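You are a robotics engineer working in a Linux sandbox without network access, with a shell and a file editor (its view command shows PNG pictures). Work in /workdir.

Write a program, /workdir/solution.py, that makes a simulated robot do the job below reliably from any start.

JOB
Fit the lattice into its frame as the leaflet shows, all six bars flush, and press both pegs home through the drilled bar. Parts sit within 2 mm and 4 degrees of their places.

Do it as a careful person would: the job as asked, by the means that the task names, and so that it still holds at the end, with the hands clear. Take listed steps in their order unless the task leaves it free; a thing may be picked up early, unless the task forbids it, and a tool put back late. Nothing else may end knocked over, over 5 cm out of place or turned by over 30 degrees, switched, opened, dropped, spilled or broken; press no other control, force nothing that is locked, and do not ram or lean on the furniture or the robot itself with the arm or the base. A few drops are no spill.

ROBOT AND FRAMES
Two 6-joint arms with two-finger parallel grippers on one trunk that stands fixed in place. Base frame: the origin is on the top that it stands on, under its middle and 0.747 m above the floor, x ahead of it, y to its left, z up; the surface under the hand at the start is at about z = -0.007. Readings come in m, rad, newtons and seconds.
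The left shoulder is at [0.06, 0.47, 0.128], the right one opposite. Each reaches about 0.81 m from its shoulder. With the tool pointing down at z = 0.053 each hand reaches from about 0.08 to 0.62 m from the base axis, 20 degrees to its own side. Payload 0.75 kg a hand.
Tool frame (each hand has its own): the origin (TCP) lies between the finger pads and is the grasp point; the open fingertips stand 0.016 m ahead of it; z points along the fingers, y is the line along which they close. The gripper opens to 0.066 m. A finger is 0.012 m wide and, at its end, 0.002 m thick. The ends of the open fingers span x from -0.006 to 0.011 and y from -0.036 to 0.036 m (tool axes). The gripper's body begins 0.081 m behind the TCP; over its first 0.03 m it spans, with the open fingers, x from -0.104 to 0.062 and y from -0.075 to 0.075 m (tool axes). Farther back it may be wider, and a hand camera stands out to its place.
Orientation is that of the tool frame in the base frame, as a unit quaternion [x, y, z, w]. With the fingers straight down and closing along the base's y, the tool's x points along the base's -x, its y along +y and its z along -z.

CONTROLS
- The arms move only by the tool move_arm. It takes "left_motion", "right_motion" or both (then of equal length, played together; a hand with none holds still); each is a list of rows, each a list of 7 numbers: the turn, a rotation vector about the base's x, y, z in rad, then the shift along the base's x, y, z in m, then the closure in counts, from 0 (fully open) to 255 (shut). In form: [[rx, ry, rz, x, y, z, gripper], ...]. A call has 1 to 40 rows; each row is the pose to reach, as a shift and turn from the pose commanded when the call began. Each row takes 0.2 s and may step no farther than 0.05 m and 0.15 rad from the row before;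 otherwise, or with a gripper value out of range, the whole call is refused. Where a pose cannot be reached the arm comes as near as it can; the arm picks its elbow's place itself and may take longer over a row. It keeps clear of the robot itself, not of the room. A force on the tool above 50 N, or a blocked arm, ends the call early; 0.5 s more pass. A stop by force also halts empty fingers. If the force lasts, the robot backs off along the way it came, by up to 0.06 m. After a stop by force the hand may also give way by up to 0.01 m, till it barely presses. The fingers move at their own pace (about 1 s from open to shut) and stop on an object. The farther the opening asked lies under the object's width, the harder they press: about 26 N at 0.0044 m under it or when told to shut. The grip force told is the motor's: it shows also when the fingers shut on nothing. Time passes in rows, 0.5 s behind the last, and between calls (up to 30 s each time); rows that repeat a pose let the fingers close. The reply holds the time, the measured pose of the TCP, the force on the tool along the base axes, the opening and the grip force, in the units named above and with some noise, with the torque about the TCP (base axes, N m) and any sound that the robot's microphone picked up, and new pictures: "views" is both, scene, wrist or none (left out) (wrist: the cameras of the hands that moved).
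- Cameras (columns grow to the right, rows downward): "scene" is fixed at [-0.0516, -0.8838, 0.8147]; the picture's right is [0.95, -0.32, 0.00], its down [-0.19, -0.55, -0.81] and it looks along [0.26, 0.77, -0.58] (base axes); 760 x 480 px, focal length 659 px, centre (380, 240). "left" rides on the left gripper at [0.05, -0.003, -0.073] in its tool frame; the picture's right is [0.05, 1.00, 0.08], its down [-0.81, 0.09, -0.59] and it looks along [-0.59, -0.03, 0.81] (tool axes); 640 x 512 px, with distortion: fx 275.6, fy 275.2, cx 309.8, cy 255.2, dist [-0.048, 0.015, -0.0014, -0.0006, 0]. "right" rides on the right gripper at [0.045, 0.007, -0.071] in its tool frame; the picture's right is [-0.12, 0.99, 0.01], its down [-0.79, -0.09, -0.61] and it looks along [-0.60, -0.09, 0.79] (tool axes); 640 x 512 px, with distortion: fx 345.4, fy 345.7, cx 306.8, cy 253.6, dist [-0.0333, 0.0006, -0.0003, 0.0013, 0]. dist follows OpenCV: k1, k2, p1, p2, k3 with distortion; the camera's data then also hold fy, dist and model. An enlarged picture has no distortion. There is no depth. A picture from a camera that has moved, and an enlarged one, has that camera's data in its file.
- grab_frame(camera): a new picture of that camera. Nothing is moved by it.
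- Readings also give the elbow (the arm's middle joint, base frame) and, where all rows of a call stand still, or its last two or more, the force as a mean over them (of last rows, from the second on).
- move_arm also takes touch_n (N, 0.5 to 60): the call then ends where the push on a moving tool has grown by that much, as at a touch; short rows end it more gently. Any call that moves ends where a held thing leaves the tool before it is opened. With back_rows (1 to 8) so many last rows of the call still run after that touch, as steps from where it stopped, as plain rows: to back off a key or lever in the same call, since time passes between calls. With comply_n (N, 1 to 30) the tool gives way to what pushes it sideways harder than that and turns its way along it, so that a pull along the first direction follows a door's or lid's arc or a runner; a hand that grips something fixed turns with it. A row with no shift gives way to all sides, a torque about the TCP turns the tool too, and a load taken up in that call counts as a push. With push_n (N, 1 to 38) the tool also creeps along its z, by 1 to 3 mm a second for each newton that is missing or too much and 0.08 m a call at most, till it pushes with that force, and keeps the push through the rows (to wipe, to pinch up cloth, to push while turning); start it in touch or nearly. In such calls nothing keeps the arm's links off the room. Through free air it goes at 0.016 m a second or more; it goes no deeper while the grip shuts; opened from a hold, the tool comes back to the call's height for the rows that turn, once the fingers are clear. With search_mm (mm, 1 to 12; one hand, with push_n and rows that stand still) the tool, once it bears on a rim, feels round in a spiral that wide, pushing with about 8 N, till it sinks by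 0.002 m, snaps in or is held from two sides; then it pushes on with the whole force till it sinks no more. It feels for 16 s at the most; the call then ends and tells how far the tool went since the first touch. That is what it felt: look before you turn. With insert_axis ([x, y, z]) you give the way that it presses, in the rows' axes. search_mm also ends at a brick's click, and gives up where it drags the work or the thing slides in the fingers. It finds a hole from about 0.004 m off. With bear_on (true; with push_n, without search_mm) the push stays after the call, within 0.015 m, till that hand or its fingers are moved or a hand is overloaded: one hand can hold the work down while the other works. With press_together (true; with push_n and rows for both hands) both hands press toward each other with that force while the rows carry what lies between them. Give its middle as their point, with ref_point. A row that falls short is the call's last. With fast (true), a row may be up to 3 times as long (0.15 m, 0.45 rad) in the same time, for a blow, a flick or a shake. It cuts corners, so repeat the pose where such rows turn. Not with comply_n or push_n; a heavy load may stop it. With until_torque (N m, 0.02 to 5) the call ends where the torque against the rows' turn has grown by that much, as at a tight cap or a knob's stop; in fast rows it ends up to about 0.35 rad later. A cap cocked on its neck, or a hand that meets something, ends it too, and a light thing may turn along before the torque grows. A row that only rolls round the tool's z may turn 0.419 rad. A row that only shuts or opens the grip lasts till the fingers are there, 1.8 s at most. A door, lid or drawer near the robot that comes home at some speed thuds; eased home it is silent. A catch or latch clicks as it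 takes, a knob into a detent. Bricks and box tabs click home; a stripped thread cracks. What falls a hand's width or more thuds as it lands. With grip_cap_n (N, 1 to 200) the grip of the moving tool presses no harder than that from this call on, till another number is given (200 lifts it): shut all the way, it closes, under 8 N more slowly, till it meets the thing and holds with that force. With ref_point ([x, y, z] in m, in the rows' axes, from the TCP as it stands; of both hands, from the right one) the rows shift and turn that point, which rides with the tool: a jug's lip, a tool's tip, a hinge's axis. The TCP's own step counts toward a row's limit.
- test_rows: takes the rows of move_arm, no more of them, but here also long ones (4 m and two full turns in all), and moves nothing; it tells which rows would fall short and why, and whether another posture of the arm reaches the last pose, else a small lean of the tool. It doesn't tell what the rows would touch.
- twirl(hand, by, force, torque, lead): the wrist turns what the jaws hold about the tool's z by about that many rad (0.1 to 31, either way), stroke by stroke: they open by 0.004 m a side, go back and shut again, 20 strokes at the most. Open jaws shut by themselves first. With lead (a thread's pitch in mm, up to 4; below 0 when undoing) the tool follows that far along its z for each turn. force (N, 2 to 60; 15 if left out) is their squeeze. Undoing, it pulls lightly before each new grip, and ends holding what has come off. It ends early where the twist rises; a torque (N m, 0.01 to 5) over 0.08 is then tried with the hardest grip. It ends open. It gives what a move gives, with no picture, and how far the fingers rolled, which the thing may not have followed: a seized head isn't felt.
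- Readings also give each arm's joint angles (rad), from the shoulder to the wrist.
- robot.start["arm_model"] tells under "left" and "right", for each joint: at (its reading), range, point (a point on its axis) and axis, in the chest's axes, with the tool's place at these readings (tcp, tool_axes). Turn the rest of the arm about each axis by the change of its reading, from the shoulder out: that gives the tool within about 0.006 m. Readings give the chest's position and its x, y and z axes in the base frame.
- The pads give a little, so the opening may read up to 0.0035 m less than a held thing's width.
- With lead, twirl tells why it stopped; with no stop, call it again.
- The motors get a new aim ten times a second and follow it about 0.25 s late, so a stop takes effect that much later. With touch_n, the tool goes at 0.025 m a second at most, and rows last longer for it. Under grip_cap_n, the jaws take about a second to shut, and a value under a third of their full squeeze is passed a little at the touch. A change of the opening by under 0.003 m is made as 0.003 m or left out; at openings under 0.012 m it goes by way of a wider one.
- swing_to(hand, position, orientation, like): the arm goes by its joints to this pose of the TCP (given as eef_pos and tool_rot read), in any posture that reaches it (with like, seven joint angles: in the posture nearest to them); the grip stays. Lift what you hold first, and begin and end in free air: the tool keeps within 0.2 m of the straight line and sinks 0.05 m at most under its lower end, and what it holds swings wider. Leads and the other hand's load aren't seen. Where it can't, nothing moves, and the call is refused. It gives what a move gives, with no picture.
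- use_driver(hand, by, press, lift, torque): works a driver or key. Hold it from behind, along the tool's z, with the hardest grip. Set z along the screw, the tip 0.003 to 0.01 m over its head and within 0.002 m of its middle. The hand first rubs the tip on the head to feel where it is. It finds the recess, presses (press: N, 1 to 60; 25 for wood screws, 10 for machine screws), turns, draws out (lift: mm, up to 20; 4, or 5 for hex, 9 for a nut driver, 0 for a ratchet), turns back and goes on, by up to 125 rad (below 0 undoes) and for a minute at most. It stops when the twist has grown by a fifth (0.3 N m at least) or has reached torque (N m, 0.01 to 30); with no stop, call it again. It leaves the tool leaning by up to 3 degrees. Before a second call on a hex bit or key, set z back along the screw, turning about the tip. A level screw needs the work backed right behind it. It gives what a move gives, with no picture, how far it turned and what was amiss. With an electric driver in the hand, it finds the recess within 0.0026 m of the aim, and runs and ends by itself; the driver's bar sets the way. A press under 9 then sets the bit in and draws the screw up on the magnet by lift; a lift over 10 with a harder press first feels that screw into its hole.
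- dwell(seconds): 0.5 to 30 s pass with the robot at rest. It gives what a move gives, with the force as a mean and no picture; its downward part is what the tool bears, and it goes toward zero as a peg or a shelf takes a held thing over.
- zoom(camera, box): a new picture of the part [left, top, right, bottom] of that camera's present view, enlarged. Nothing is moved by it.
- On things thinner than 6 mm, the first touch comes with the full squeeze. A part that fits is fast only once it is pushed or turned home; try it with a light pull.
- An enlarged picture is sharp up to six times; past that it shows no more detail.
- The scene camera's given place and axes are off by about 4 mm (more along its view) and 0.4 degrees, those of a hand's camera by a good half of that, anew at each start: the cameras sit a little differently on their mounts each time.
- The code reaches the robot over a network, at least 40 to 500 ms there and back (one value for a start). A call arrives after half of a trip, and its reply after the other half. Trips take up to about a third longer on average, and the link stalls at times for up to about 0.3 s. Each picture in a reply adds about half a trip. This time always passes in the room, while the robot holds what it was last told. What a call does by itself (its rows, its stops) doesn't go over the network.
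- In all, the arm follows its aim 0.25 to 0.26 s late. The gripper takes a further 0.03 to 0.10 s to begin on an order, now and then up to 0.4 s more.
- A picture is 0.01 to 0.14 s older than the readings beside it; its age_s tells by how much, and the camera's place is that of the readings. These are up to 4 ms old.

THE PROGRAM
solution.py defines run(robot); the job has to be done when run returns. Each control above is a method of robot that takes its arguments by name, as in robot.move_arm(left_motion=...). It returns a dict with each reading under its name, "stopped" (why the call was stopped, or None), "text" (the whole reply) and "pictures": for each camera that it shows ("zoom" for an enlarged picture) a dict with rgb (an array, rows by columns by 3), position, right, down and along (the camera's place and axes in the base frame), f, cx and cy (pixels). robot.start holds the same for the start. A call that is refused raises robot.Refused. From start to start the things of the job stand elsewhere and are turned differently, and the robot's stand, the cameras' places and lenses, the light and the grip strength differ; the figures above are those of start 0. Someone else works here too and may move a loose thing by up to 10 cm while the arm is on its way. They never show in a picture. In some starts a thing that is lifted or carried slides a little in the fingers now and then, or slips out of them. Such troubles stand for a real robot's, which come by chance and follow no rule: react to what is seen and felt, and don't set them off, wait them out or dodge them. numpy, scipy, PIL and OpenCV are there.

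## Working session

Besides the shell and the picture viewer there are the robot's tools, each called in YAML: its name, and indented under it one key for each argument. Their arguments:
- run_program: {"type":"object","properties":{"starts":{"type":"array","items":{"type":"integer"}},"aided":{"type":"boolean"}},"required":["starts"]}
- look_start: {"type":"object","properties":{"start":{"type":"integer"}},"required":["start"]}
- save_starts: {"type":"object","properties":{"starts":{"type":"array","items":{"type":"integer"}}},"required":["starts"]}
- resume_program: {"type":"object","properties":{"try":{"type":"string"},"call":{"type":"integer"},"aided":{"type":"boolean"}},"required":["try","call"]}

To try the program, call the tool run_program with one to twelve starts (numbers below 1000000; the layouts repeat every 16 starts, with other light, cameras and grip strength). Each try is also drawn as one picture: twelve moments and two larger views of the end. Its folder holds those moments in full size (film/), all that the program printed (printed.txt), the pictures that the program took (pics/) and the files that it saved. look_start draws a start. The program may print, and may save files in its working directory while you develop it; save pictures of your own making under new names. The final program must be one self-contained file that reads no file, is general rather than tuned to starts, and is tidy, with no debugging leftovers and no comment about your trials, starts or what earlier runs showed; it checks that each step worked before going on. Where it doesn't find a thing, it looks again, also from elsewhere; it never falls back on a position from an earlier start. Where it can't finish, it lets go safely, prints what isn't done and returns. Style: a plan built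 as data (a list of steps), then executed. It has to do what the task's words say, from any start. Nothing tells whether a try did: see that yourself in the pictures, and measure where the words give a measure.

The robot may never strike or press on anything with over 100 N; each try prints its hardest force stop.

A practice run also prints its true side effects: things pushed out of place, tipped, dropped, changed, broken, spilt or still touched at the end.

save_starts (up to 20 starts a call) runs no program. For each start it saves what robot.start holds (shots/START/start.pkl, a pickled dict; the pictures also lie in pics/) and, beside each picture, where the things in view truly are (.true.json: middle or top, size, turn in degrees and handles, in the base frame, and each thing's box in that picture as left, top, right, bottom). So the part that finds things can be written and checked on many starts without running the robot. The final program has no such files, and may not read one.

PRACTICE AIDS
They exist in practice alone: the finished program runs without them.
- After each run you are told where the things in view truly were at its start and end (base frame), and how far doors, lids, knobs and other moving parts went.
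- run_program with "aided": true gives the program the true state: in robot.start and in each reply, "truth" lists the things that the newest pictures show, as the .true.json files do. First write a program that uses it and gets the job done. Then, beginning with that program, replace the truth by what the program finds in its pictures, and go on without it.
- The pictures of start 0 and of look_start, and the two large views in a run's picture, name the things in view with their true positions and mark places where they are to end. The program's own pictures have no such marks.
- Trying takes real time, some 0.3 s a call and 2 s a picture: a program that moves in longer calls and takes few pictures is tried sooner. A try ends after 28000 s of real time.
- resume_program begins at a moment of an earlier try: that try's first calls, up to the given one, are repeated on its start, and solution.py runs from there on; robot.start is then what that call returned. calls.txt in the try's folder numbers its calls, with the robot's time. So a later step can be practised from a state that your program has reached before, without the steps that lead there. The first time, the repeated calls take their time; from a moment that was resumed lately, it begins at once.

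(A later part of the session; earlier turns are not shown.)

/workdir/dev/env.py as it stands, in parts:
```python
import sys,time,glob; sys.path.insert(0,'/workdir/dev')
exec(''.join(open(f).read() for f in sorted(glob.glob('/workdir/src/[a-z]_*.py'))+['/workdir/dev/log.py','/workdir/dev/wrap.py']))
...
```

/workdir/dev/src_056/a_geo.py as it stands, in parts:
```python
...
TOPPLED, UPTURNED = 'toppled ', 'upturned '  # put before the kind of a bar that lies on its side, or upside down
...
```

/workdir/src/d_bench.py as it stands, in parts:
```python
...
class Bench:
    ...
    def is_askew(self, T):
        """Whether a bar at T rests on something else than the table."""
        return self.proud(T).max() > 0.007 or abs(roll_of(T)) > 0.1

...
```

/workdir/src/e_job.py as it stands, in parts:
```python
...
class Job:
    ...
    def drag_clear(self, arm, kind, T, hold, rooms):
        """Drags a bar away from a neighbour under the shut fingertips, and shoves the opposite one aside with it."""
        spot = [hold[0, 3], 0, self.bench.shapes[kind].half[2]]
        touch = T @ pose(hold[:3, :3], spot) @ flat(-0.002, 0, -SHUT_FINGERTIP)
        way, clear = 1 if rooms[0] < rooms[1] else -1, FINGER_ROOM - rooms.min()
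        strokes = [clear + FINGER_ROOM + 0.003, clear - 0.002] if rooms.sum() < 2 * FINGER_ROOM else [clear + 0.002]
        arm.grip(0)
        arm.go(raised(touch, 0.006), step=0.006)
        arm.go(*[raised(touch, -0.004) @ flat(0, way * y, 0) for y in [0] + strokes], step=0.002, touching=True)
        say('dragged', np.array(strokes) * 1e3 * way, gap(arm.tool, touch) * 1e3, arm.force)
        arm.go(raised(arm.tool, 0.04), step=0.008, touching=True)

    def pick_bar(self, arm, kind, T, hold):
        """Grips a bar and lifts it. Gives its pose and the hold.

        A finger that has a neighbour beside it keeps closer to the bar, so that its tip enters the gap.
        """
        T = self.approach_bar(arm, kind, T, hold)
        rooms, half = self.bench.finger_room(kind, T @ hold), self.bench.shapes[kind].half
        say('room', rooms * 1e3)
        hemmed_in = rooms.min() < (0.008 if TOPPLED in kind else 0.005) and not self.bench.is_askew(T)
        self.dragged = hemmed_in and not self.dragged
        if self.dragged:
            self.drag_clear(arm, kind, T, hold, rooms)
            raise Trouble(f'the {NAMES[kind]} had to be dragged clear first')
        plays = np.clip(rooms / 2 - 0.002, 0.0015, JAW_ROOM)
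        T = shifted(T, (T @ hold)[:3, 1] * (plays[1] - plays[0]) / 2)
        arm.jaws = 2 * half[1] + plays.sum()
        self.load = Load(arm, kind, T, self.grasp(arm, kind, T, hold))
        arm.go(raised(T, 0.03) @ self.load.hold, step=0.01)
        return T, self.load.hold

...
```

run_program:
  starts: [0,1,2,3,4,5,6,8,9,10,11,12]
  aided: true

```text
start 0: the program ran to its end; ended at 642 s after 212 calls; force stops 0; side effects: none; picture: runs/058_start0/film.png
truly, at the start (base frame, m): lattice frame middle [0.301, 0.055, 0.004], turned -91.0 degrees; pale lattice bar middle [0.205, 0.239, 0.004], turned 23.0 degrees; pale lattice bar middle [0.256, -0.146, 0.004], turned 175.0 degrees; pale lattice bar middle [0.269, -0.096, 0.004], turned -1.0 degrees; brown lattice bar middle [0.307, 0.315, 0.004], turned 4.0 degrees; drilled lattice bar middle [0.189, -0.224, 0.004], turned 2.0 degrees; brown lattice bar middle [0.282, 0.52, 0.004], turned -24.0 degrees; dark peg middle [0.195, 0.376, 0.018], turned 122.0 degrees; dark peg middle [0.232, 0.367, 0.018], turned -95.0 degrees; peg block middle [0.213, 0.372, 0.002], turned -14.0 degrees; lattice leaflet middle [0.542, 0.03, 0.124], turned -87.0 degrees; brass spacer middle [0.317, -0.294, 0.005], turned -135.0 degrees; brass spacer middle [0.195, -0.323, 0.005], turned -114.0 degrees; red wedge middle [0.283, 0.737, 0.022], turned -111.0 degrees
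truly, at the end (base frame, m): lattice frame middle [0.307, 0.054, 0.004], turned -91.0 degrees; pale lattice bar middle [0.307, 0.106, 0.004], turned -1.0 degrees; pale lattice bar middle [0.306, 0.002, 0.004], turned 179.0 degrees; pale lattice bar middle [0.307, 0.054, 0.004], turned -1.0 degrees; brown lattice bar middle [0.359, 0.054, 0.004], turned -91.0 degrees; drilled lattice bar middle [0.307, 0.054, 0.004], turned 89.0 degrees; brown lattice bar middle [0.255, 0.055, 0.004], turned -91.0 degrees; dark peg middle [0.195, 0.376, 0.018], turned 122.0 degrees; dark peg middle [0.232, 0.367, 0.018], turned -95.0 degrees; peg block middle [0.213, 0.372, 0.002], turned -14.0 degrees; brass spacer middle [0.195, -0.323, 0.005], turned -114.0 degrees; brass spacer middle [0.317, -0.294, 0.005], turned -135.0 degrees; guide bar middle [0.412, -0.486, 0.0], turned -104.0 degrees; short rail blank middle [0.186, -0.601, 0.003], turned -124.0 degrees; drill jig leaflet middle [0.575, -0.534, 0.124], turned -90.0 degrees; red wedge middle [0.283, 0.737, 0.022], turned -111.0 degrees
Trying to fit the first pale bar: the pale bar is not where it was
Trying to fit the second pale bar: TEST DROP pale d 11 roll 0.00
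Trying to fit the second pale bar: the pale bar had to be dragged clear first
Trying to fit the second pale bar: the hand has no proper grip on the pale bar
All steps are done.

start 1: the program ran to its end; ended at 493 s after 165 calls; force stops 0; side effects: none; picture: runs/058_start1/film.png
truly, at the start (base frame, m): lattice frame middle [0.248, 0.004, 0.002], turned -95.0 degrees; pale lattice bar middle [0.29, 0.164, 0.002], turned 1.0 degrees; pale lattice bar middle [0.284, 0.236, 0.002], turned 10.0 degrees; pale lattice bar middle [0.214, -0.246, 0.002], turned -171.0 degrees; brown lattice bar middle [0.234, -0.19, 0.002], turned 7.0 degrees; drilled lattice bar middle [0.441, 0.405, 0.002], turned -171.0 degrees; brown lattice bar middle [0.288, -0.322, 0.002], turned -11.0 degrees; dark peg middle [0.384, 0.331, 0.018], turned 115.0 degrees; dark peg middle [0.424, 0.34, 0.018], turned -25.0 degrees; lattice leaflet middle [0.571, -0.005, 0.128], turned -91.0 degrees; peg block middle [0.404, 0.336, 0.0], turned 13.0 degrees; brass spacer middle [0.356, -0.392, 0.002], turned -143.0 degrees; brass spacer middle [0.239, -0.385, 0.002], turned -35.0 degrees
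truly, at the end (base frame, m): lattice frame middle [0.246, 0.001, 0.002], turned -95.0 degrees; pale lattice bar middle [0.241, -0.054, 0.002], turned 175.0 degrees; pale lattice bar middle [0.251, 0.057, 0.002], turned -5.0 degrees; pale lattice bar middle [0.246, 0.001, 0.002], turned 175.0 degrees; brown lattice bar middle [0.19, 0.007, 0.002], turned 85.0 degrees; drilled lattice bar middle [0.246, 0.001, 0.002], turned 85.0 degrees; brown lattice bar middle [0.301, -0.004, 0.002], turned 85.0 degrees; brass spacer middle [0.239, -0.385, 0.002], turned -35.0 degrees; brass spacer middle [0.356, -0.392, 0.002], turned -143.0 degrees; peg block middle [0.404, 0.336, 0.0], turned 13.0 degrees; short rail blank middle [0.206, -0.618, 0.002], turned -117.0 degrees; red wedge middle [0.305, 0.661, 0.019], turned -135.0 degrees; guide bar middle [0.409, -0.618, -0.002], turned -99.0 degrees; dowel block middle [0.091, 0.675, 0.001], turned 25.0 degrees; drill jig leaflet middle [0.599, -0.585, 0.128], turned -89.0 degrees
Trying to fit the second pale bar: TEST DROP pale d 15 roll -0.82
All steps are done.

start 2: the program ran to its end; ended at 536 s after 176 calls; force stops 0; side effects: none; picture: runs/058_start2/film.png
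truly, at the start (base frame, m): lattice frame middle [0.251, 0.013, 0.008], turned -72.0 degrees; pale lattice bar middle [0.22, 0.18, 0.008], turned 18.0 degrees; pale lattice bar middle [0.412, -0.248, 0.008], turned -175.0 degrees; pale lattice bar middle [0.31, -0.179, 0.008], turned 9.0 degrees; brown lattice bar middle [0.203, 0.233, 0.008], turned 22.0 degrees; drilled lattice bar middle [0.301, -0.131, 0.008], turned 14.0 degrees; brown lattice bar middle [0.065, 0.272, 0.008], turned -176.0 degrees; dark peg middle [0.206, 0.359, 0.024], turned -152.0 degrees; dark peg middle [0.246, 0.363, 0.024], turned -109.0 degrees; lattice leaflet middle [0.552, 0.051, 0.136], turned -77.0 degrees; peg block middle [0.226, 0.361, 0.006], turned 6.0 degrees; brass spacer middle [0.297, -0.304, 0.007], turned -90.0 degrees; red wedge middle [0.116, 0.617, 0.023], turned -73.0 degrees; brass spacer middle [0.389, -0.32, 0.007], turned -124.0 degrees
truly, at the end (base frame, m): lattice frame middle [0.249, 0.006, 0.008], turned -73.0 degrees; pale lattice bar middle [0.232, 0.058, 0.008], turned 17.0 degrees; pale lattice bar middle [0.265, -0.046, 0.008], turned -163.0 degrees; pale lattice bar middle [0.249, 0.006, 0.008], turned 17.0 degrees; brown lattice bar middle [0.196, -0.01, 0.008], turned -73.0 degrees; drilled lattice bar middle [0.249, 0.006, 0.008], turned 107.0 degrees; brown lattice bar middle [0.301, 0.022, 0.008], turned -72.0 degrees; peg block middle [0.226, 0.361, 0.006], turned 6.0 degrees; brass spacer middle [0.297, -0.304, 0.007], turned -90.0 degrees; short rail blank middle [0.263, -0.595, 0.008], turned -95.0 degrees; brass spacer middle [0.389, -0.32, 0.007], turned -124.0 degrees; red wedge middle [0.116, 0.617, 0.023], turned -73.0 degrees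; guide bar middle [0.476, -0.517, 0.004], turned -78.0 degrees; drill jig leaflet middle [0.677, -0.487, 0.136], turned -76.0 degrees; bush block middle [0.455, -0.774, 0.006], turned 14.0 degrees
Trying to fit the first brown bar: TEST DROP brown d 15 roll -0.78
Trying to fit the drilled bar: no loose drilled bar is seen
All steps are done.

start 3: the program ran to its end; ended at 500 s after 165 calls; force stops 0; side effects: none; picture: runs/058_start3/film.png
truly, at the start (base frame, m): lattice frame middle [0.317, -0.006, 0.007], turned -77.0 degrees; pale lattice bar middle [0.28, -0.187, 0.007], turned -166.0 degrees; pale lattice bar middle [0.418, -0.249, 0.007], turned 13.0 degrees; pale lattice bar middle [0.298, 0.222, 0.007], turned -164.0 degrees; brown lattice bar middle [0.291, 0.157, 0.007], turned -162.0 degrees; drilled lattice bar middle [0.154, 0.241, 0.007], turned -174.0 degrees; brown lattice bar middle [0.46, -0.197, 0.007], turned 10.0 degrees; dark peg middle [0.298, 0.322, 0.023], turned 45.0 degrees; dark peg middle [0.337, 0.338, 0.023], turned 135.0 degrees; brass spacer middle [0.379, -0.327, 0.006], turned -83.0 degrees; brass spacer middle [0.445, -0.322, 0.006], turned -108.0 degrees; peg block middle [0.317, 0.33, 0.005], turned 22.0 degrees; lattice leaflet middle [0.585, 0.108, 0.133], turned -79.0 degrees
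truly, at the end (base frame, m): lattice frame middle [0.315, -0.002, 0.007], turned -76.0 degrees; pale lattice bar middle [0.302, 0.053, 0.007], turned -166.0 degrees; pale lattice bar middle [0.315, -0.002, 0.007], turned 14.0 degrees; pale lattice bar middle [0.329, -0.057, 0.007], turned 14.0 degrees; brown lattice bar middle [0.371, 0.011, 0.007], turned -76.0 degrees; drilled lattice bar middle [0.315, -0.002, 0.007], turned 104.0 degrees; brown lattice bar middle [0.26, -0.016, 0.007], turned 104.0 degrees; peg block middle [0.317, 0.33, 0.005], turned 22.0 degrees; brass spacer middle [0.379, -0.327, 0.006], turned -83.0 degrees; short rail blank middle [0.283, -0.619, 0.007], turned -88.0 degrees; red wedge middle [0.219, 0.654, 0.022], turned -87.0 degrees; brass spacer middle [0.445, -0.322, 0.006], turned -108.0 degrees; dowel block middle [0.017, 0.62, 0.006], turned 8.0 degrees; guide bar middle [0.582, -0.586, 0.003], turned -73.0 degrees
Trying to fit the first pale bar: TEST DROP pale d 20 roll 0.68
All steps are done.

start 4: the program ran to its end; ended at 441 s after 153 calls; force stops 0; side effects: none; picture: runs/058_start4/film.png
truly, at the start (base frame, m): lattice frame middle [0.21, 0.007, 0.003], turned 98.0 degrees; pale lattice bar middle [0.281, -0.143, 0.003], turned -172.0 degrees; pale lattice bar middle [0.339, -0.278, 0.003], turned -155.0 degrees; pale lattice bar middle [0.195, 0.191, 0.003], turned 7.0 degrees; brown lattice bar middle [0.342, 0.328, 0.003], turned -170.0 degrees; drilled lattice bar middle [0.234, 0.231, 0.003], turned -170.0 degrees; brown lattice bar middle [0.311, -0.204, 0.003], turned 16.0 degrees; dark peg middle [0.1, 0.305, 0.018], turned -60.0 degrees; dark peg middle [0.139,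 0.307, 0.018], turned -72.0 degrees; lattice leaflet middle [0.495, 0.089, 0.122], turned -80.0 degrees; brass spacer middle [0.373, -0.333, 0.003], turned -86.0 degrees; peg block middle [0.12, 0.306, 0.002], turned 2.0 degrees; brass spacer middle [0.26, -0.388, 0.003], turned -108.0 degrees
truly, at the end (base frame, m): lattice frame middle [0.209, 0.009, 0.003], turned 98.0 degrees; pale lattice bar middle [0.209, 0.009, 0.003], turned -172.0 degrees; pale lattice bar middle [0.216, -0.044, 0.003], turned -172.0 degrees; pale lattice bar middle [0.202, 0.061, 0.003], turned 8.0 degrees; brown lattice bar middle [0.262, 0.016, 0.003], turned 98.0 degrees; drilled lattice bar middle [0.209, 0.008, 0.003], turned 98.0 degrees; brown lattice bar middle [0.157, 0.001, 0.003], turned 98.0 degrees; dark peg middle [0.1, 0.305, 0.018], turned -60.0 degrees; dark peg middle [0.139, 0.307, 0.018], turned -72.0 degrees; brass spacer middle [0.26, -0.388, 0.003], turned -108.0 degrees; short rail blank middle [0.218, -0.564, 0.004], turned -105.0 degrees; brass spacer middle [0.373, -0.333, 0.003], turned -86.0 degrees; peg block middle [0.12, 0.306, 0.002], turned 2.0 degrees; red wedge middle [0.153, 0.634, 0.02], turned -104.0 degrees; guide bar middle [0.508, -0.529, 0.0], turned -84.0 degrees; drill jig leaflet middle [0.637, -0.512, 0.122], turned -80.0 degrees
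Trying to fit the first pale bar: TEST DROP pale d 18 roll 0.71
All steps are done.

start 5: the program ran to its end; ended at 493 s after 160 calls; force stops 0; side effects: none; picture: runs/058_start5/film.png
truly, at the start (base frame, m): lattice frame middle [0.325, -0.03, 0.009], turned -16.0 degrees; pale lattice bar middle [0.319, -0.359, 0.009], turned 177.0 degrees; pale lattice bar middle [0.33, 0.357, 0.009], turned -164.0 degrees; pale lattice bar middle [0.331, 0.179, 0.009], turned -6.0 degrees; brown lattice bar middle [0.338, -0.237, 0.009], turned -13.0 degrees; drilled lattice bar middle [0.273, -0.286, 0.009], turned 1.0 degrees; brown lattice bar middle [0.359, 0.137, 0.009], turned -5.0 degrees; dark peg middle [0.277, 0.271, 0.025], turned 60.0 degrees; dark peg middle [0.316, 0.277, 0.025], turned -94.0 degrees; peg block middle [0.297, 0.274, 0.008], turned 10.0 degrees; lattice leaflet middle [0.607, -0.022, 0.121], turned -97.0 degrees
truly, at the end (base frame, m): lattice frame middle [0.323, -0.035, 0.009], turned -15.0 degrees; pale lattice bar middle [0.375, -0.05, 0.009], turned -105.0 degrees; pale lattice bar middle [0.272, -0.021, 0.009], turned 75.0 degrees; pale lattice bar middle [0.323, -0.035, 0.009], turned -105.0 degrees; brown lattice bar middle [0.338, 0.016, 0.009], turned -15.0 degrees; drilled lattice bar middle [0.323, -0.035, 0.009], turned -15.0 degrees; brown lattice bar middle [0.31, -0.087, 0.009], turned 165.0 degrees; dark peg middle [0.277, 0.271, 0.025], turned 60.0 degrees; dark peg middle [0.316, 0.277, 0.025], turned -94.0 degrees; brass spacer middle [0.194, -0.404, 0.008], turned -113.0 degrees; brass spacer middle [0.36, -0.438, 0.008], turned -51.0 degrees; red wedge middle [0.289, 0.597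, 0.027], turned -76.0 degrees; peg block middle [0.297, 0.274, 0.008], turned 10.0 degrees; dowel block middle [0.161, 0.625, 0.008], turned 21.0 degrees; short rail blank middle [0.172, -0.65, 0.009], turned -93.0 degrees; guide bar middle [0.376, -0.667, 0.006], turned -96.0 degrees
Trying to fit the first brown bar: TEST DROP brown d 16 roll -0.76
All steps are done.

start 6: the program ran to its end; ended at 551 s after 167 calls; force stops 0; side effects: none; picture: runs/058_start6/film.png
truly, at the start (base frame, m): lattice frame middle [0.234, 0.168, 0.003], turned -176.0 degrees; pale lattice bar middle [0.319, 0.313, 0.003], turned 4.0 degrees; pale lattice bar middle [0.257, 0.59, 0.003], turned 20.0 degrees; pale lattice bar middle [0.277, -0.05, 0.003], turned 176.0 degrees; brown lattice bar middle [0.321, -0.124, 0.003], turned 8.0 degrees; drilled lattice bar middle [0.287, -0.183, 0.003], turned -180.0 degrees; brown lattice bar middle [0.349, 0.379, 0.003], turned 4.0 degrees; dark peg middle [0.298, 0.467, 0.018], turned 22.0 degrees; dark peg middle [0.335, 0.47, 0.018], turned 69.0 degrees; guide bar middle [0.48, -0.445, 0.001], turned -88.0 degrees; short rail blank middle [0.264, -0.393, 0.003], turned -90.0 degrees; bush block middle [0.408, -0.663, 0.003], turned 7.0 degrees; brass spacer middle [0.345, -0.267, 0.004], turned -131.0 degrees; drill jig leaflet middle [0.659, -0.402, 0.128], turned -82.0 degrees; brass spacer middle [0.41, -0.245, 0.004], turned -46.0 degrees; peg block middle [0.317, 0.469, 0.002], turned 4.0 degrees
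truly, at the end (base frame, m): lattice frame middle [0.238, 0.157, 0.003], turned -176.0 degrees; pale lattice bar middle [0.238, 0.157, 0.003], turned -86.0 degrees; pale lattice bar middle [0.288, 0.161, 0.003], turned -86.0 degrees; pale lattice bar middle [0.188, 0.154, 0.003], turned -86.0 degrees; brown lattice bar middle [0.241, 0.107, 0.003], turned 4.0 degrees; drilled lattice bar middle [0.238, 0.157, 0.003], turned -177.0 degrees; brown lattice bar middle [0.235, 0.207, 0.003], turned 4.0 degrees; short rail blank middle [0.264, -0.393, 0.003], turned -90.0 degrees; peg block middle [0.317, 0.469, 0.002], turned 4.0 degrees; brass spacer middle [0.345, -0.267, 0.004], turned -131.0 degrees; guide bar middle [0.48, -0.445, 0.001], turned -88.0 degrees; brass spacer middle [0.41, -0.245, 0.004], turned -46.0 degrees; bush block middle [0.408, -0.663, 0.003], turned 7.0 degrees; red wedge middle [0.18, 0.744, 0.018], turned -75.0 degrees; drill jig leaflet middle [0.659, -0.402, 0.128], turned -82.0 degrees
Trying to fit the third pale bar: TEST DROP pale d 23 roll -0.65
All steps are done.

start 8: the program ran to its end; ended at 551 s after 169 calls; force stops 0; side effects: none; picture: runs/058_start8/film.png
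truly, at the start (base frame, m): lattice frame middle [0.299, -0.107, 0.009], turned -107.0 degrees; pale lattice bar middle [0.331, 0.063, 0.009], turned -3.0 degrees; pale lattice bar middle [0.255, 0.251, 0.009], turned 149.0 degrees; pale lattice bar middle [0.354, -0.444, 0.009], turned 163.0 degrees; brown lattice bar middle [0.302, -0.303, 0.009], turned 167.0 degrees; drilled lattice bar middle [0.407, 0.112, 0.009], turned 175.0 degrees; brown lattice bar middle [0.249, -0.333, 0.009], turned -9.0 degrees; lattice leaflet middle [0.584, -0.208, 0.128], turned -97.0 degrees; peg block middle [0.474, 0.223, 0.008], turned -12.0 degrees; brass spacer middle [0.277, -0.512, 0.009], turned -142.0 degrees; brass spacer middle [0.223, -0.5, 0.009], turned -84.0 degrees
truly, at the end (base frame, m): lattice frame middle [0.297, -0.099, 0.009], turned -106.0 degrees; pale lattice bar middle [0.297, -0.099, 0.009], turned -16.0 degrees; pale lattice bar middle [0.312, -0.046, 0.009], turned 164.0 degrees; pale lattice bar middle [0.282, -0.152, 0.009], turned 164.0 degrees; brown lattice bar middle [0.35, -0.114, 0.009], turned -106.0 degrees; drilled lattice bar middle [0.297, -0.099, 0.009], turned 74.0 degrees; brown lattice bar middle [0.244, -0.084, 0.009], turned 74.0 degrees; dark peg middle [0.454, 0.227, 0.025], turned 89.0 degrees; red wedge middle [0.309, 0.532, 0.026], turned -43.0 degrees; brass spacer middle [0.277, -0.512, 0.009], turned -142.0 degrees; brass spacer middle [0.223, -0.5, 0.009], turned -84.0 degrees; dowel block middle [0.258, 0.6, 0.008], turned 16.0 degrees; short rail blank middle [0.155, -0.643, 0.009], turned -108.0 degrees; guide bar middle [0.364, -0.725, 0.006], turned -89.0 degrees; peg block middle [0.474, 0.223, 0.008], turned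 -12.0 degrees; drill jig leaflet middle [0.519, -0.733, 0.128], turned -98.0 degrees
Trying to fit the first brown bar: TEST DROP brown d 22 roll -0.70
All steps are done.

start 9: the program ran to its end; ended at 504 s after 172 calls; force stops 0; side effects: none; picture: runs/058_start9/film.png
truly, at the start (base frame, m): lattice frame middle [0.301, 0.058, 0.005], turned -76.0 degrees; pale lattice bar middle [0.281, 0.204, 0.005], turned 10.0 degrees; pale lattice bar middle [0.372, -0.266, 0.005], turned -166.0 degrees; pale lattice bar middle [0.246, 0.307, 0.005], turned 7.0 degrees; brown lattice bar middle [0.257, -0.132, 0.005], turned 22.0 degrees; drilled lattice bar middle [0.326, 0.27, 0.005], turned -163.0 degrees; brown lattice bar middle [0.319, -0.189, 0.005], turned -162.0 degrees; dark peg middle [0.336, 0.433, 0.02], turned 35.0 degrees; dark peg middle [0.371, 0.45, 0.02], turned 148.0 degrees; lattice leaflet middle [0.554, 0.067, 0.124], turned -74.0 degrees; brass spacer middle [0.3, -0.386, 0.005], turned -48.0 degrees; brass spacer middle [0.434, -0.349, 0.005], turned -40.0 degrees; peg block middle [0.353, 0.442, 0.003], turned 26.0 degrees
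truly, at the end (base frame, m): lattice frame middle [0.299, 0.053, 0.005], turned -76.0 degrees; pale lattice bar middle [0.299, 0.053, 0.005], turned 14.0 degrees; pale lattice bar middle [0.312, 0.002, 0.005], turned -166.0 degrees; pale lattice bar middle [0.287, 0.104, 0.005], turned 14.0 degrees; brown lattice bar middle [0.351, 0.065, 0.005], turned 104.0 degrees; drilled lattice bar middle [0.299, 0.053, 0.005], turned 104.0 degrees; brown lattice bar middle [0.248, 0.04, 0.005], turned -76.0 degrees; dark peg middle [0.336, 0.433, 0.02], turned 35.0 degrees; dark peg middle [0.371, 0.45, 0.02], turned 148.0 degrees; brass spacer middle [0.3, -0.386, 0.005], turned -48.0 degrees; peg block middle [0.353, 0.442, 0.003], turned 26.0 degrees; short rail blank middle [0.29, -0.546, 0.005], turned -73.0 degrees; brass spacer middle [0.434, -0.349, 0.005], turned -40.0 degrees; guide bar middle [0.532, -0.495, 0.001], turned -89.0 degrees; bush block middle [0.468, -0.75, 0.004], turned 12.0 degrees
Trying to fit the first pale bar: TEST DROP pale d 16 roll 0.73
Trying to fit the first brown bar: the brown bar is not where it was
All steps are done.

start 10: the program ran to its end; ended at 541 s after 172 calls; force stops 0; side effects: none; picture: runs/058_start10/film.png
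truly, at the start (base frame, m): lattice frame middle [0.318, -0.022, 0.007], turned -82.0 degrees; pale lattice bar middle [0.372, 0.428, 0.007], turned 171.0 degrees; pale lattice bar middle [0.36, 0.265, 0.007], turned -170.0 degrees; pale lattice bar middle [0.321, -0.312, 0.007], turned -178.0 degrees; brown lattice bar middle [0.372, 0.197, 0.007], turned 28.0 degrees; drilled lattice bar middle [0.385, -0.202, 0.007], turned 171.0 degrees; brown lattice bar middle [0.294, -0.26, 0.007], turned 3.0 degrees; dark peg middle [0.4, 0.327, 0.024], turned 161.0 degrees; dark peg middle [0.443, 0.328, 0.024], turned 141.0 degrees; lattice leaflet middle [0.616, 0.002, 0.121], turned -87.0 degrees; peg block middle [0.422, 0.327, 0.006], turned 1.0 degrees; brass spacer middle [0.372, -0.367, 0.006], turned -94.0 degrees; brass spacer middle [0.437, -0.367, 0.006], turned -76.0 degrees
truly, at the end (base frame, m): lattice frame middle [0.319, -0.022, 0.007], turned -83.0 degrees; pale lattice bar middle [0.312, 0.036, 0.007], turned -173.0 degrees; pale lattice bar middle [0.319, -0.022, 0.007], turned -173.0 degrees; pale lattice bar middle [0.326, -0.079, 0.007], turned -173.0 degrees; brown lattice bar middle [0.261, -0.029, 0.007], turned -83.0 degrees; drilled lattice bar middle [0.319, -0.022, 0.007], turned -83.0 degrees; brown lattice bar middle [0.376, -0.015, 0.007], turned 97.0 degrees; dark peg middle [0.4, 0.327, 0.024], turned 161.0 degrees; dark peg middle [0.443, 0.328, 0.024], turned 141.0 degrees; short rail blank middle [0.233, -0.561, 0.007], turned -95.0 degrees; brass spacer middle [0.372, -0.367, 0.006], turned -94.0 degrees; red wedge middle [0.232, 0.625, 0.024], turned -140.0 degrees; peg block middle [0.422, 0.327, 0.006], turned 1.0 degrees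; brass spacer middle [0.437, -0.367, 0.006], turned -76.0 degrees; dowel block middle [0.116, 0.628, 0.006], turned 13.0 degrees; guide bar middle [0.491, -0.562, 0.003], turned -74.0 degrees
Trying to fit the second pale bar: TEST DROP pale d 11 roll 0.00
Trying to fit the first brown bar: the brown bar is not where it was
All steps are done.

start 11: the program ran to its end; ended at 546 s after 180 calls; force stops 0; side effects: none; picture: runs/058_start11/film.png
truly, at the start (base frame, m): lattice frame middle [0.255, 0.029, 0.007], turned -74.0 degrees; pale lattice bar middle [0.26, 0.197, 0.007], turned 13.0 degrees; pale lattice bar middle [0.388, -0.239, 0.007], turned -177.0 degrees; pale lattice bar middle [0.278, -0.211, 0.007], turned -172.0 degrees; brown lattice bar middle [0.205, -0.149, 0.007], turned 12.0 degrees; drilled lattice bar middle [0.194, 0.253, 0.007], turned -169.0 degrees; brown lattice bar middle [0.288, 0.35, 0.007], turned -163.0 degrees; lattice leaflet middle [0.558, 0.076, 0.135], turned -85.0 degrees; brass spacer middle [0.403, -0.292, 0.006], turned -114.0 degrees; peg block middle [0.093, 0.304, 0.005], turned -13.0 degrees
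truly, at the end (base frame, m): lattice frame middle [0.254, 0.029, 0.007], turned -74.0 degrees; pale lattice bar middle [0.239, 0.083, 0.007], turned 16.0 degrees; pale lattice bar middle [0.269, -0.024, 0.007], turned -164.0 degrees; pale lattice bar middle [0.254, 0.03, 0.007], turned 16.0 degrees; brown lattice bar middle [0.201, 0.014, 0.007], turned 106.0 degrees; drilled lattice bar middle [0.254, 0.03, 0.007], turned 106.0 degrees; brown lattice bar middle [0.307, 0.045, 0.007], turned 106.0 degrees; short rail blank middle [0.25, -0.514, 0.007], turned -67.0 degrees; brass spacer middle [0.237, -0.354, 0.006], turned -29.0 degrees; brass spacer middle [0.403, -0.292, 0.006], turned -114.0 degrees; peg block middle [0.093, 0.304, 0.005], turned -13.0 degrees; guide bar middle [0.483, -0.508, 0.003], turned -97.0 degrees; red wedge middle [0.175, 0.705, 0.022], turned -29.0 degrees; drill jig leaflet middle [0.644, -0.513, 0.135], turned -82.0 degrees; bush block middle [0.396, -0.777, 0.006], turned 8.0 degrees; dowel block middle [-0.043, 0.667, 0.006], turned 19.0 degrees
Trying to fit the first pale bar: the pale bar is not where it was
Trying to fit the second pale bar: TEST DROP pale d 22 roll -0.85
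All steps are done.

start 12: the program ran to its end; ended at 480 s after 160 calls; force stops 0; side effects: none; picture: runs/058_start12/film.png
truly, at the start (base frame, m): lattice frame middle [0.251, 0.0, 0.004], turned 93.0 degrees; pale lattice bar middle [0.507, -0.277, 0.004], turned -164.0 degrees; pale lattice bar middle [0.33, -0.194, 0.004], turned 7.0 degrees; pale lattice bar middle [0.177, 0.267, 0.004], turned 7.0 degrees; brown lattice bar middle [0.278, 0.153, 0.004], turned 178.0 degrees; drilled lattice bar middle [0.261, 0.228, 0.004], turned -164.0 degrees; brown lattice bar middle [0.354, -0.235, 0.004], turned 13.0 degrees; dark peg middle [0.235, 0.354, 0.019], turned -133.0 degrees; dark peg middle [0.273, 0.341, 0.019], turned 44.0 degrees; lattice leaflet middle [0.559, 0.052, 0.135], turned -81.0 degrees; peg block middle [0.254, 0.348, 0.002], turned -19.0 degrees; brass spacer middle [0.388, -0.416, 0.003], turned -89.0 degrees
truly, at the end (base frame, m): lattice frame middle [0.251, 0.004, 0.004], turned 93.0 degrees; pale lattice bar middle [0.255, -0.051, 0.004], turned -177.0 degrees; pale lattice bar middle [0.251, 0.004, 0.004], turned 3.0 degrees; pale lattice bar middle [0.248, 0.059, 0.004], turned 3.0 degrees; brown lattice bar middle [0.197, 0.0, 0.004], turned 93.0 degrees; drilled lattice bar middle [0.251, 0.004, 0.004], turned 93.0 degrees; brown lattice bar middle [0.306, 0.007, 0.004], turned 93.0 degrees; dark peg middle [0.235, 0.354, 0.019], turned -133.0 degrees; dark peg middle [0.273, 0.341, 0.019], turned 44.0 degrees; brass spacer middle [0.295, -0.45, 0.003], turned -79.0 degrees; peg block middle [0.254, 0.348, 0.002], turned -19.0 degrees; brass spacer middle [0.388, -0.416, 0.003],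 turned -89.0 degrees; red wedge middle [0.216, 0.634, 0.021], turned -54.0 degrees; short rail blank middle [0.285, -0.64, 0.004], turned -85.0 degrees; guide bar middle [0.492, -0.573, -0.001], turned -74.0 degrees; dowel block middle [0.031, 0.63, 0.003], turned 12.0 degrees
Trying to fit the first brown bar: TEST DROP brown d 17 roll 0.82
All steps are done.
```

```bash
cd /workdir && for s in 0 1 2 3 4 5 6 8 9 10 11 12; do echo "$s: $(grep -A60 'TEST DROP' runs/058_start$s/trace.txt | grep ' plan \| room ' | head -2 | cut -d' ' -f2-5 | tr '\n' ' ')"; done; grep -A90 'TEST DROP' runs/058_start0/trace.txt | grep -v ' over \|bear\|candidate\| way \|holes' | cut -c1-120 | head -30; grep -A40 'TEST DROP' runs/058_start2/trace.txt | cut -c1-120 | head -22
```

```text
0: plan pale right 3.33 room [30.,4.] 
1: plan toppled  left room [30.,30.] 
2: plan brown right 0.72 room [30.,30.] 
3: plan toppled  left room [30.,30.] 
4: plan pale left 0.24 room [23.,30.] 
5: plan toppled  left room [30.,30.] 
6: plan pale right 1.81 room [21.,30.] 
8: plan upturned  right room [29.,30.] 
9: plan pale left 0.19 room [14.,30.] 
10: plan pale left 2.87 room [30.,5.] 
11: plan toppled  right room [30.,30.] 
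12: plan toppled  left room [30.,17.] 
65 TROUBLE TEST DROP pale d 11 roll 0.00
81 refound 0.93/1816 [0.1,-1.,0.4,-1.1,2.9,0.9]
81 plan pale right 3.33 16.0 [-1.5,-2.3]
82 bar 0.99/221 [0.7,-0.4,0.5,0.6,-1.,-1.7]
83 bar 0.99/159 [0.9,-0.4,0.6,0.1,0.4,-1.4]
83 shifted -0.01
83 room [30.,4.]
86 dragged [-13.] [-0.1,-10.6,1.5,8.,-7.3,2.3] [2.4,6.7,4.1]
87 TROUBLE the pale bar had to be dragged clear first
102 refound 0.96/1521 [0.3,-0.1,-0.3,-0.,-0.9,0.6]
102 plan pale right 4.01 16.0 [-1.9,-2.3]
103 bar 0.98/220 [0.5,-0.3,0.1,1.4,0.,-0.6]
104 bar 1.00/160 [0.7,-0.2,0.8,0.2,0.3,-0.6]
104 shifted -0.03
104 room [30.,3.]
106 grasp [0.4,7.4,17.2,33.1,-20.3,12.2]
107 width 5.2
107 TROUBLE the hand has no proper grip on the pale bar
122 refound 0.96/1274 [12.1,-5.4,-0.3,-0.8,-0.9,11.]
122 plan pale left 1.47 16.0 [-1.67,-1.65]
124 bar 0.97/255 [0.4,-1.1,-0.5,-0.3,0.7,-1.6]
125 bar 0.99/174 [-0.6,-0.4,1.2,0.3,-0.3,-0.7]
125 shifted -0.04
125 room [30.,12.]
127 grasp [-1.2,-1.05,0.81,0.38,0.7,-0.21]
128 width 13.5
130 held 0.96/159 [-0.6,-0.3,0.3,-0.,10.3,-0.2]
130 frame 0.96/437 [-0.4,1.3,1.1,0.6,-2.5,-4.6]
135 held 0.97/156 [0.3,-0.,-0.4,-0.,5.2,-1.4]
135 ends [-0.38,-0.45]
83 TROUBLE TEST DROP brown d 15 roll -0.78
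98 refound 0.96/2030 [-0.5,0.6,-0.5,-2.1,4.,1.1]
98 candidate brown 1.28 [0.2,0.24,0.01] 0.38 [-1.24,-1.97] -0.0
98 holes 0.01
98 way brown [0.96,0.57]
98 candidate brown 1.0 [0.45,-0.47,0.01] -1.36 [-3.2,-3.2] -0.0
98 holes 0.02
98 candidate brown 1.0 [0.28,-0.13,0.02] 0.59 [7.1,7.] 0.0
98 holes 0.04
98 candidate brown 1.0 [0.26,-0.61,0.02] 1.48 [5.8,5.9] 0.0
98 candidate brown 1.0 [0.44,-0.55,0.01] -1.32 [1.8,2.2] -0.0
98 holes 0.0
98 candidate brown 0.98 [0.47,-0.47,0.01] -1.36 [0.32,0.37] 0.0
98 holes 0.03
98 candidate brown 1.34 [0.29,-0.13,0.03] 0.59 [23.,23.] 0.01
98 holes 0.01
98 way brown [0.88,0.55]
98 candidate brown 0.97 [0.35,0.05,0.04] -1.25 [44.3,18.3] 0.01
98 candidate brown 0.92 [0.3,-0.13,0.01] 0.25 [-0.65,-0.89] -0.0
98 holes 1.24
98 candidate brown 1.0 [0.45,-0.47,0.01] -1.36 [-3.2,-3.2] -0.0
98 holes 0.02
```

```bash
cd /workdir && cat > /tmp/e2.py <<'E'
import sys; sys.path.insert(0,'/workdir/dev'); from ed import *
sub(J,"""        hemmed_in = rooms.min() < (0.008 if TOPPLED in kind else 0.005) and not self.bench.is_askew(T)
""","""        hemmed_in = TOPPLED in kind and rooms.min() < 0.008 and not self.bench.is_askew(T)
""")
sub(J,'"""Drags a bar away from a neighbour under the shut fingertips, and shoves the opposite one aside with it."""','"""Drags a toppled bar from a neighbour under the shut fingertips, shoving the opposite one aside."""')
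E
python3 /tmp/e2.py; cat dev/pegdrop.py; for s in 1 2 3 4 5 6 8 10 14; do echo "== $s"; grep 'TEST\|plan lost\| lost \|TROUBLE' runs/056_start$s/trace.txt | grep -A9 'TEST' | cut -c1-130 | awk '!s[substr($0,index($0," "))]++' | head -14; done
```

```text
# practice only: lets each peg go once on its way
_approach = Job.approach_peg
def _dropping(self, goal):
    arm, hold, T, goal = _approach(self, goal)
    if not hasattr(self, 'rng'):
        self.rng, self.drops = np.random.default_rng(int(abs(self.arms[0].bias[1]) * 1e8)), 0
    self.drops += 1
    if self.drops > 2:
        return arm, hold, T, goal
    hold = self.grasp(arm, 'peg', T, hold)
    self.load = Load(arm, 'peg', T, hold)
    arm.go(raised(T, 0.03) @ hold, step=0.005, touching=True)
    line = arm.line(raised(T, 0.05) @ hold, raised(goal, CARRY_HEIGHT) @ hold, 0.01)
    over = [i for i, S in enumerate(line) if self.bench.is_over_frame(flat(*S[:2, 3], 0))] + [len(line)]
    i = int(self.rng.uniform(0.15, 1) * over[0]) if self.drops == 1 else int(self.rng.uniform(0, 1) * len(line))
    S = line[i]
    arm.go(line[0], S, step=0.02)
    arm.jaws = 0.03
    arm.go(shifted(S, [0.004, -0.012, 0]), step=0.005)
    raise Trouble('TEST DROP')
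Job.approach_peg = _dropping
== 1
168 TROUBLE TEST DROP
185 lost [1.79,1.78,1.78,1.76] [298.5,158.4,-6.4] 88.0
185 plan lost inf left -40.0 [-0.52,0.6,0.61]
185 TROUBLE the fallen peg is out of reach
201 lost [1.75,1.75,1.75,1.74] [298.8,158.4,-6.2] 91.0
201 plan lost inf left -40.0 [0.49,-0.56,0.66]
238 lost [1.81,1.8,1.8,1.8] [298.4,158.3,-7.] 88.0
238 plan lost inf left -40.0 [-0.51,0.6,0.62]
254 lost [1.75,1.75,1.74,1.74] [339.1,154.4,-6.] 90.0
254 plan lost 7.18 left -40.0 [-0.15,-0.75,-0.65]
258 lost [1.74,1.74,1.74,1.74] [339.2,154.8,-6.] 90.0
258 plan lost 6.89 left -40.0 [-0.14,-0.75,-0.65]
293 lost [1.79,1.79,1.79,1.79] [298.9,158.2,-6.4] 89.0
293 plan lost inf left -40.0 [-0.52,0.58,0.63]
== 2
132 TROUBLE TEST DROP
149 lost [1.86,1.86,1.86,1.86] [236.,284.,2.2] 90.0
149 plan lost 46.5 left -40.0 [-0.75,0.18,-0.64]
149 TROUBLE the fallen peg is out of reach
165 lost [1.82,1.82,1.82,1.82] [236.3,284.2,1.7] 89.0
165 plan lost 50.64 left -40.0 [-0.76,0.18,-0.63]
202 lost [1.43,1.38,1.16,1.13] [243.1,67.8,25.] 90.0
202 plan lost 14.39 left -40.0 [-0.68,-0.36,-0.64]
206 lost [1.45,1.44,1.35,1.31] [243.4,67.5,24.5] 89.0
206 plan lost 16.07 left -40.0 [-0.69,-0.36,-0.63]
222 lost [1.53,1.49,1.29,1.28] [488.7,-98.9,16.6] 94.0
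222 plan lost 46.13 right -30.0 [-0.04,0.83,-0.55]
238 lost [1.82,1.82,1.81,1.81] [236.1,284.2,1.9] 90.0
== 3
148 TROUBLE TEST DROP
165 lost [1.78,1.78,1.77,1.77] [316.8,249.4,0.2] 91.0
165 plan lost 5.3 left 50.0 [-0.06,-0.66,-0.75]
169 lost [1.73,1.73,1.73,1.73] [316.9,249.5,-0.] 91.0
169 plan lost 5.66 left 50.0 [-0.06,-0.66,-0.75]
176 TROUBLE the left arm stopped: stopped in row 3 (left hand): the held thing left the tool; the commanded pose is now the measur
218 lost [1.78,1.68,1.68,1.68] [348.6,126.1,36.9] 0.0
218 plan lost 1.17 left 30.0 [-0.01,-0.5,-0.86]
222 lost [1.7,1.7,1.35,0.88] [348.5,125.8,36.5] 0.0
222 plan lost 1.17 left 30.0 [-0.02,-0.5,-0.87]
263 lost [1.73,1.73,1.73,1.72] [318.9,248.2,0.2] 90.0
263 plan lost 10.36 left 50.0 [-0.03,-0.67,-0.74]
267 lost [1.76,1.76,1.76,1.76] [318.7,248.5,0.3] 91.0
267 plan lost 6.79 left 50.0 [-0.17,0.63,-0.75]
== 4
154 TROUBLE TEST DROP
171 lost [1.79,1.79,1.79,1.77] [203.,177.9,-3.7] 89.0
171 plan lost 2.54 left 50.0 [0.61,-0.13,-0.78]
175 lost [1.81,1.81,1.81,1.81] [202.9,177.6,-3.9] 89.0
175 plan lost 2.53 left 50.0 [0.62,-0.14,-0.77]
229 lost [1.74,1.73,1.73,1.63] [148.,229.5,8.8] 1.0
229 plan lost 0.09 left 10.0 [0.05,-0.16,-0.99]
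233 lost [1.78,1.78,1.78,1.78] [147.6,229.2,8.7] 1.0
233 plan lost 0.12 left 10.0 [0.07,-0.17,-0.98]
== 5
149 TROUBLE TEST DROP
166 lost [1.87,1.87,1.86,1.85] [366.4,181.4,3.9] 90.0
166 plan lost 2.55 left 50.0 [-0.18,-0.62,-0.77]
170 lost [1.92,1.92,1.92,1.92] [367.1,181.8,4.1] 89.0
170 plan lost 2.55 left 50.0 [-0.18,-0.63,-0.76]
242 lost [1.74,1.74,1.74,1.63] [262.,195.7,16.5] 0.0
242 plan lost 0.05 left 10.0 [0.12,-0.13,-0.98]
246 lost [1.71,1.7,1.7,1.45] [262.5,196.1,16.3] 1.0
246 plan lost 0.06 left 10.0 [0.12,-0.15,-0.98]
== 6
149 TROUBLE TEST DROP
166 lost [1.75,1.75,1.75,1.75] [324.1,434.1,-1.2] 92.0
166 plan lost 47.09 left 50.0 [-0.57,-0.24,-0.79]
166 TROUBLE the fallen peg is out of reach
182 lost [1.77,1.77,1.77,1.77] [324.2,434.3,-2.3] 89.0
182 plan lost inf left -40.0 [0.72,0.31,0.62]
219 lost [1.81,1.81,1.81,1.81] [324.1,434.2,-1.5] 91.0
219 plan lost 48.55 left 50.0 [-0.59,-0.24,-0.78]
235 lost [1.77,1.77,1.75,1.74] [323.9,433.8,-1.2] 88.0
235 plan lost inf left -40.0 [-0.72,-0.31,0.62]
251 lost [1.8,1.74,1.7,1.48] [332.8,458.5,29.5] 2.0
251 plan lost 0.7 left 20.0 [0.36,0.03,-0.93]
255 lost [1.79,1.79,1.74,1.68] [323.9,433.7,-2.3] 89.0
== 8
212 TROUBLE TEST DROP
229 lost [1.75,1.71,1.71,1.71] [432.6,15.9,2.4] 90.0
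229 plan lost inf left -40.0 [0.77,-0.03,0.64]
229 TROUBLE the fallen peg is out of reach
245 lost [1.75,1.75,1.7,1.59] [432.1,16.,3.] 89.0
245 plan lost inf left -40.0 [0.77,-0.04,0.64]
281 lost [1.68,1.68,1.24,1.12] [278.9,-160.8,39.6] 3.0
281 plan lost 0.05 right 10.0 [0.09,0.1,-0.99]
285 lost [1.61,1.6,1.19,1.02] [279.7,-161.3,40.2] 2.0
285 plan lost 0.06 right 10.0 [0.12,0.14,-0.98]
318 lost [1.21,1.07,1.06,1.05] [344.1,-92.,21.5] 86.0
318 plan lost inf left -40.0 [-0.22,-0.78,0.59]
334 lost [1.15,1.07,1.06,1.03] [363.7,-38.3,12.1] 67.0
334 TROUBLE no loose peg is seen
== 10
142 TROUBLE TEST DROP
159 lost [1.75,1.75,1.64,1.32] [401.7,206.4,-2.8] 90.0
159 plan lost 3.83 left -40.0 [0.62,0.46,-0.64]
163 lost [1.79,1.79,1.79,1.78] [400.9,206.2,-2.2] 94.0
163 plan lost 3.86 left -40.0 [0.64,0.5,-0.59]
220 lost [1.62,1.6,1.57,1.46] [317.6,113.9,11.3] 1.0
220 plan lost 0.32 left 10.0 [0.02,-0.19,-0.98]
224 lost [1.63,1.59,1.57,1.52] [317.4,113.4,11.3] 1.0
224 plan lost 0.38 left 10.0 [0.05,-0.18,-0.98]
== 14
186 TROUBLE TEST DROP
203 lost [1.83,1.83,1.83,1.83] [315.4,268.9,-0.6] 89.0
203 plan lost 4.73 left 50.0 [0.65,0.1,-0.75]
206 lost [1.86,1.86,1.86,1.86] [315.2,269.1,-0.5] 89.0
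206 plan lost 4.74 left 50.0 [0.65,0.1,-0.75]
257 lost [1.92,1.92,1.91,1.91] [259.2,242.9,-0.8] 88.0
257 plan lost 9.63 left 50.0 [-0.04,0.69,-0.72]
261 lost [1.87,1.87,1.87,1.87] [259.1,242.8,-1.3] 90.0
261 plan lost inf left -40.0 [0.26,-0.72,0.64]
261 TROUBLE the fallen peg is out of reach
280 lost [1.92,1.92,1.92,1.92] [259.2,242.9,-0.8] 88.0
280 plan lost inf left -40.0 [0.27,-0.74,0.62]
296 lost [1.89,1.89,1.89,1.89] [259.,242.7,-1.1] 90.0
```

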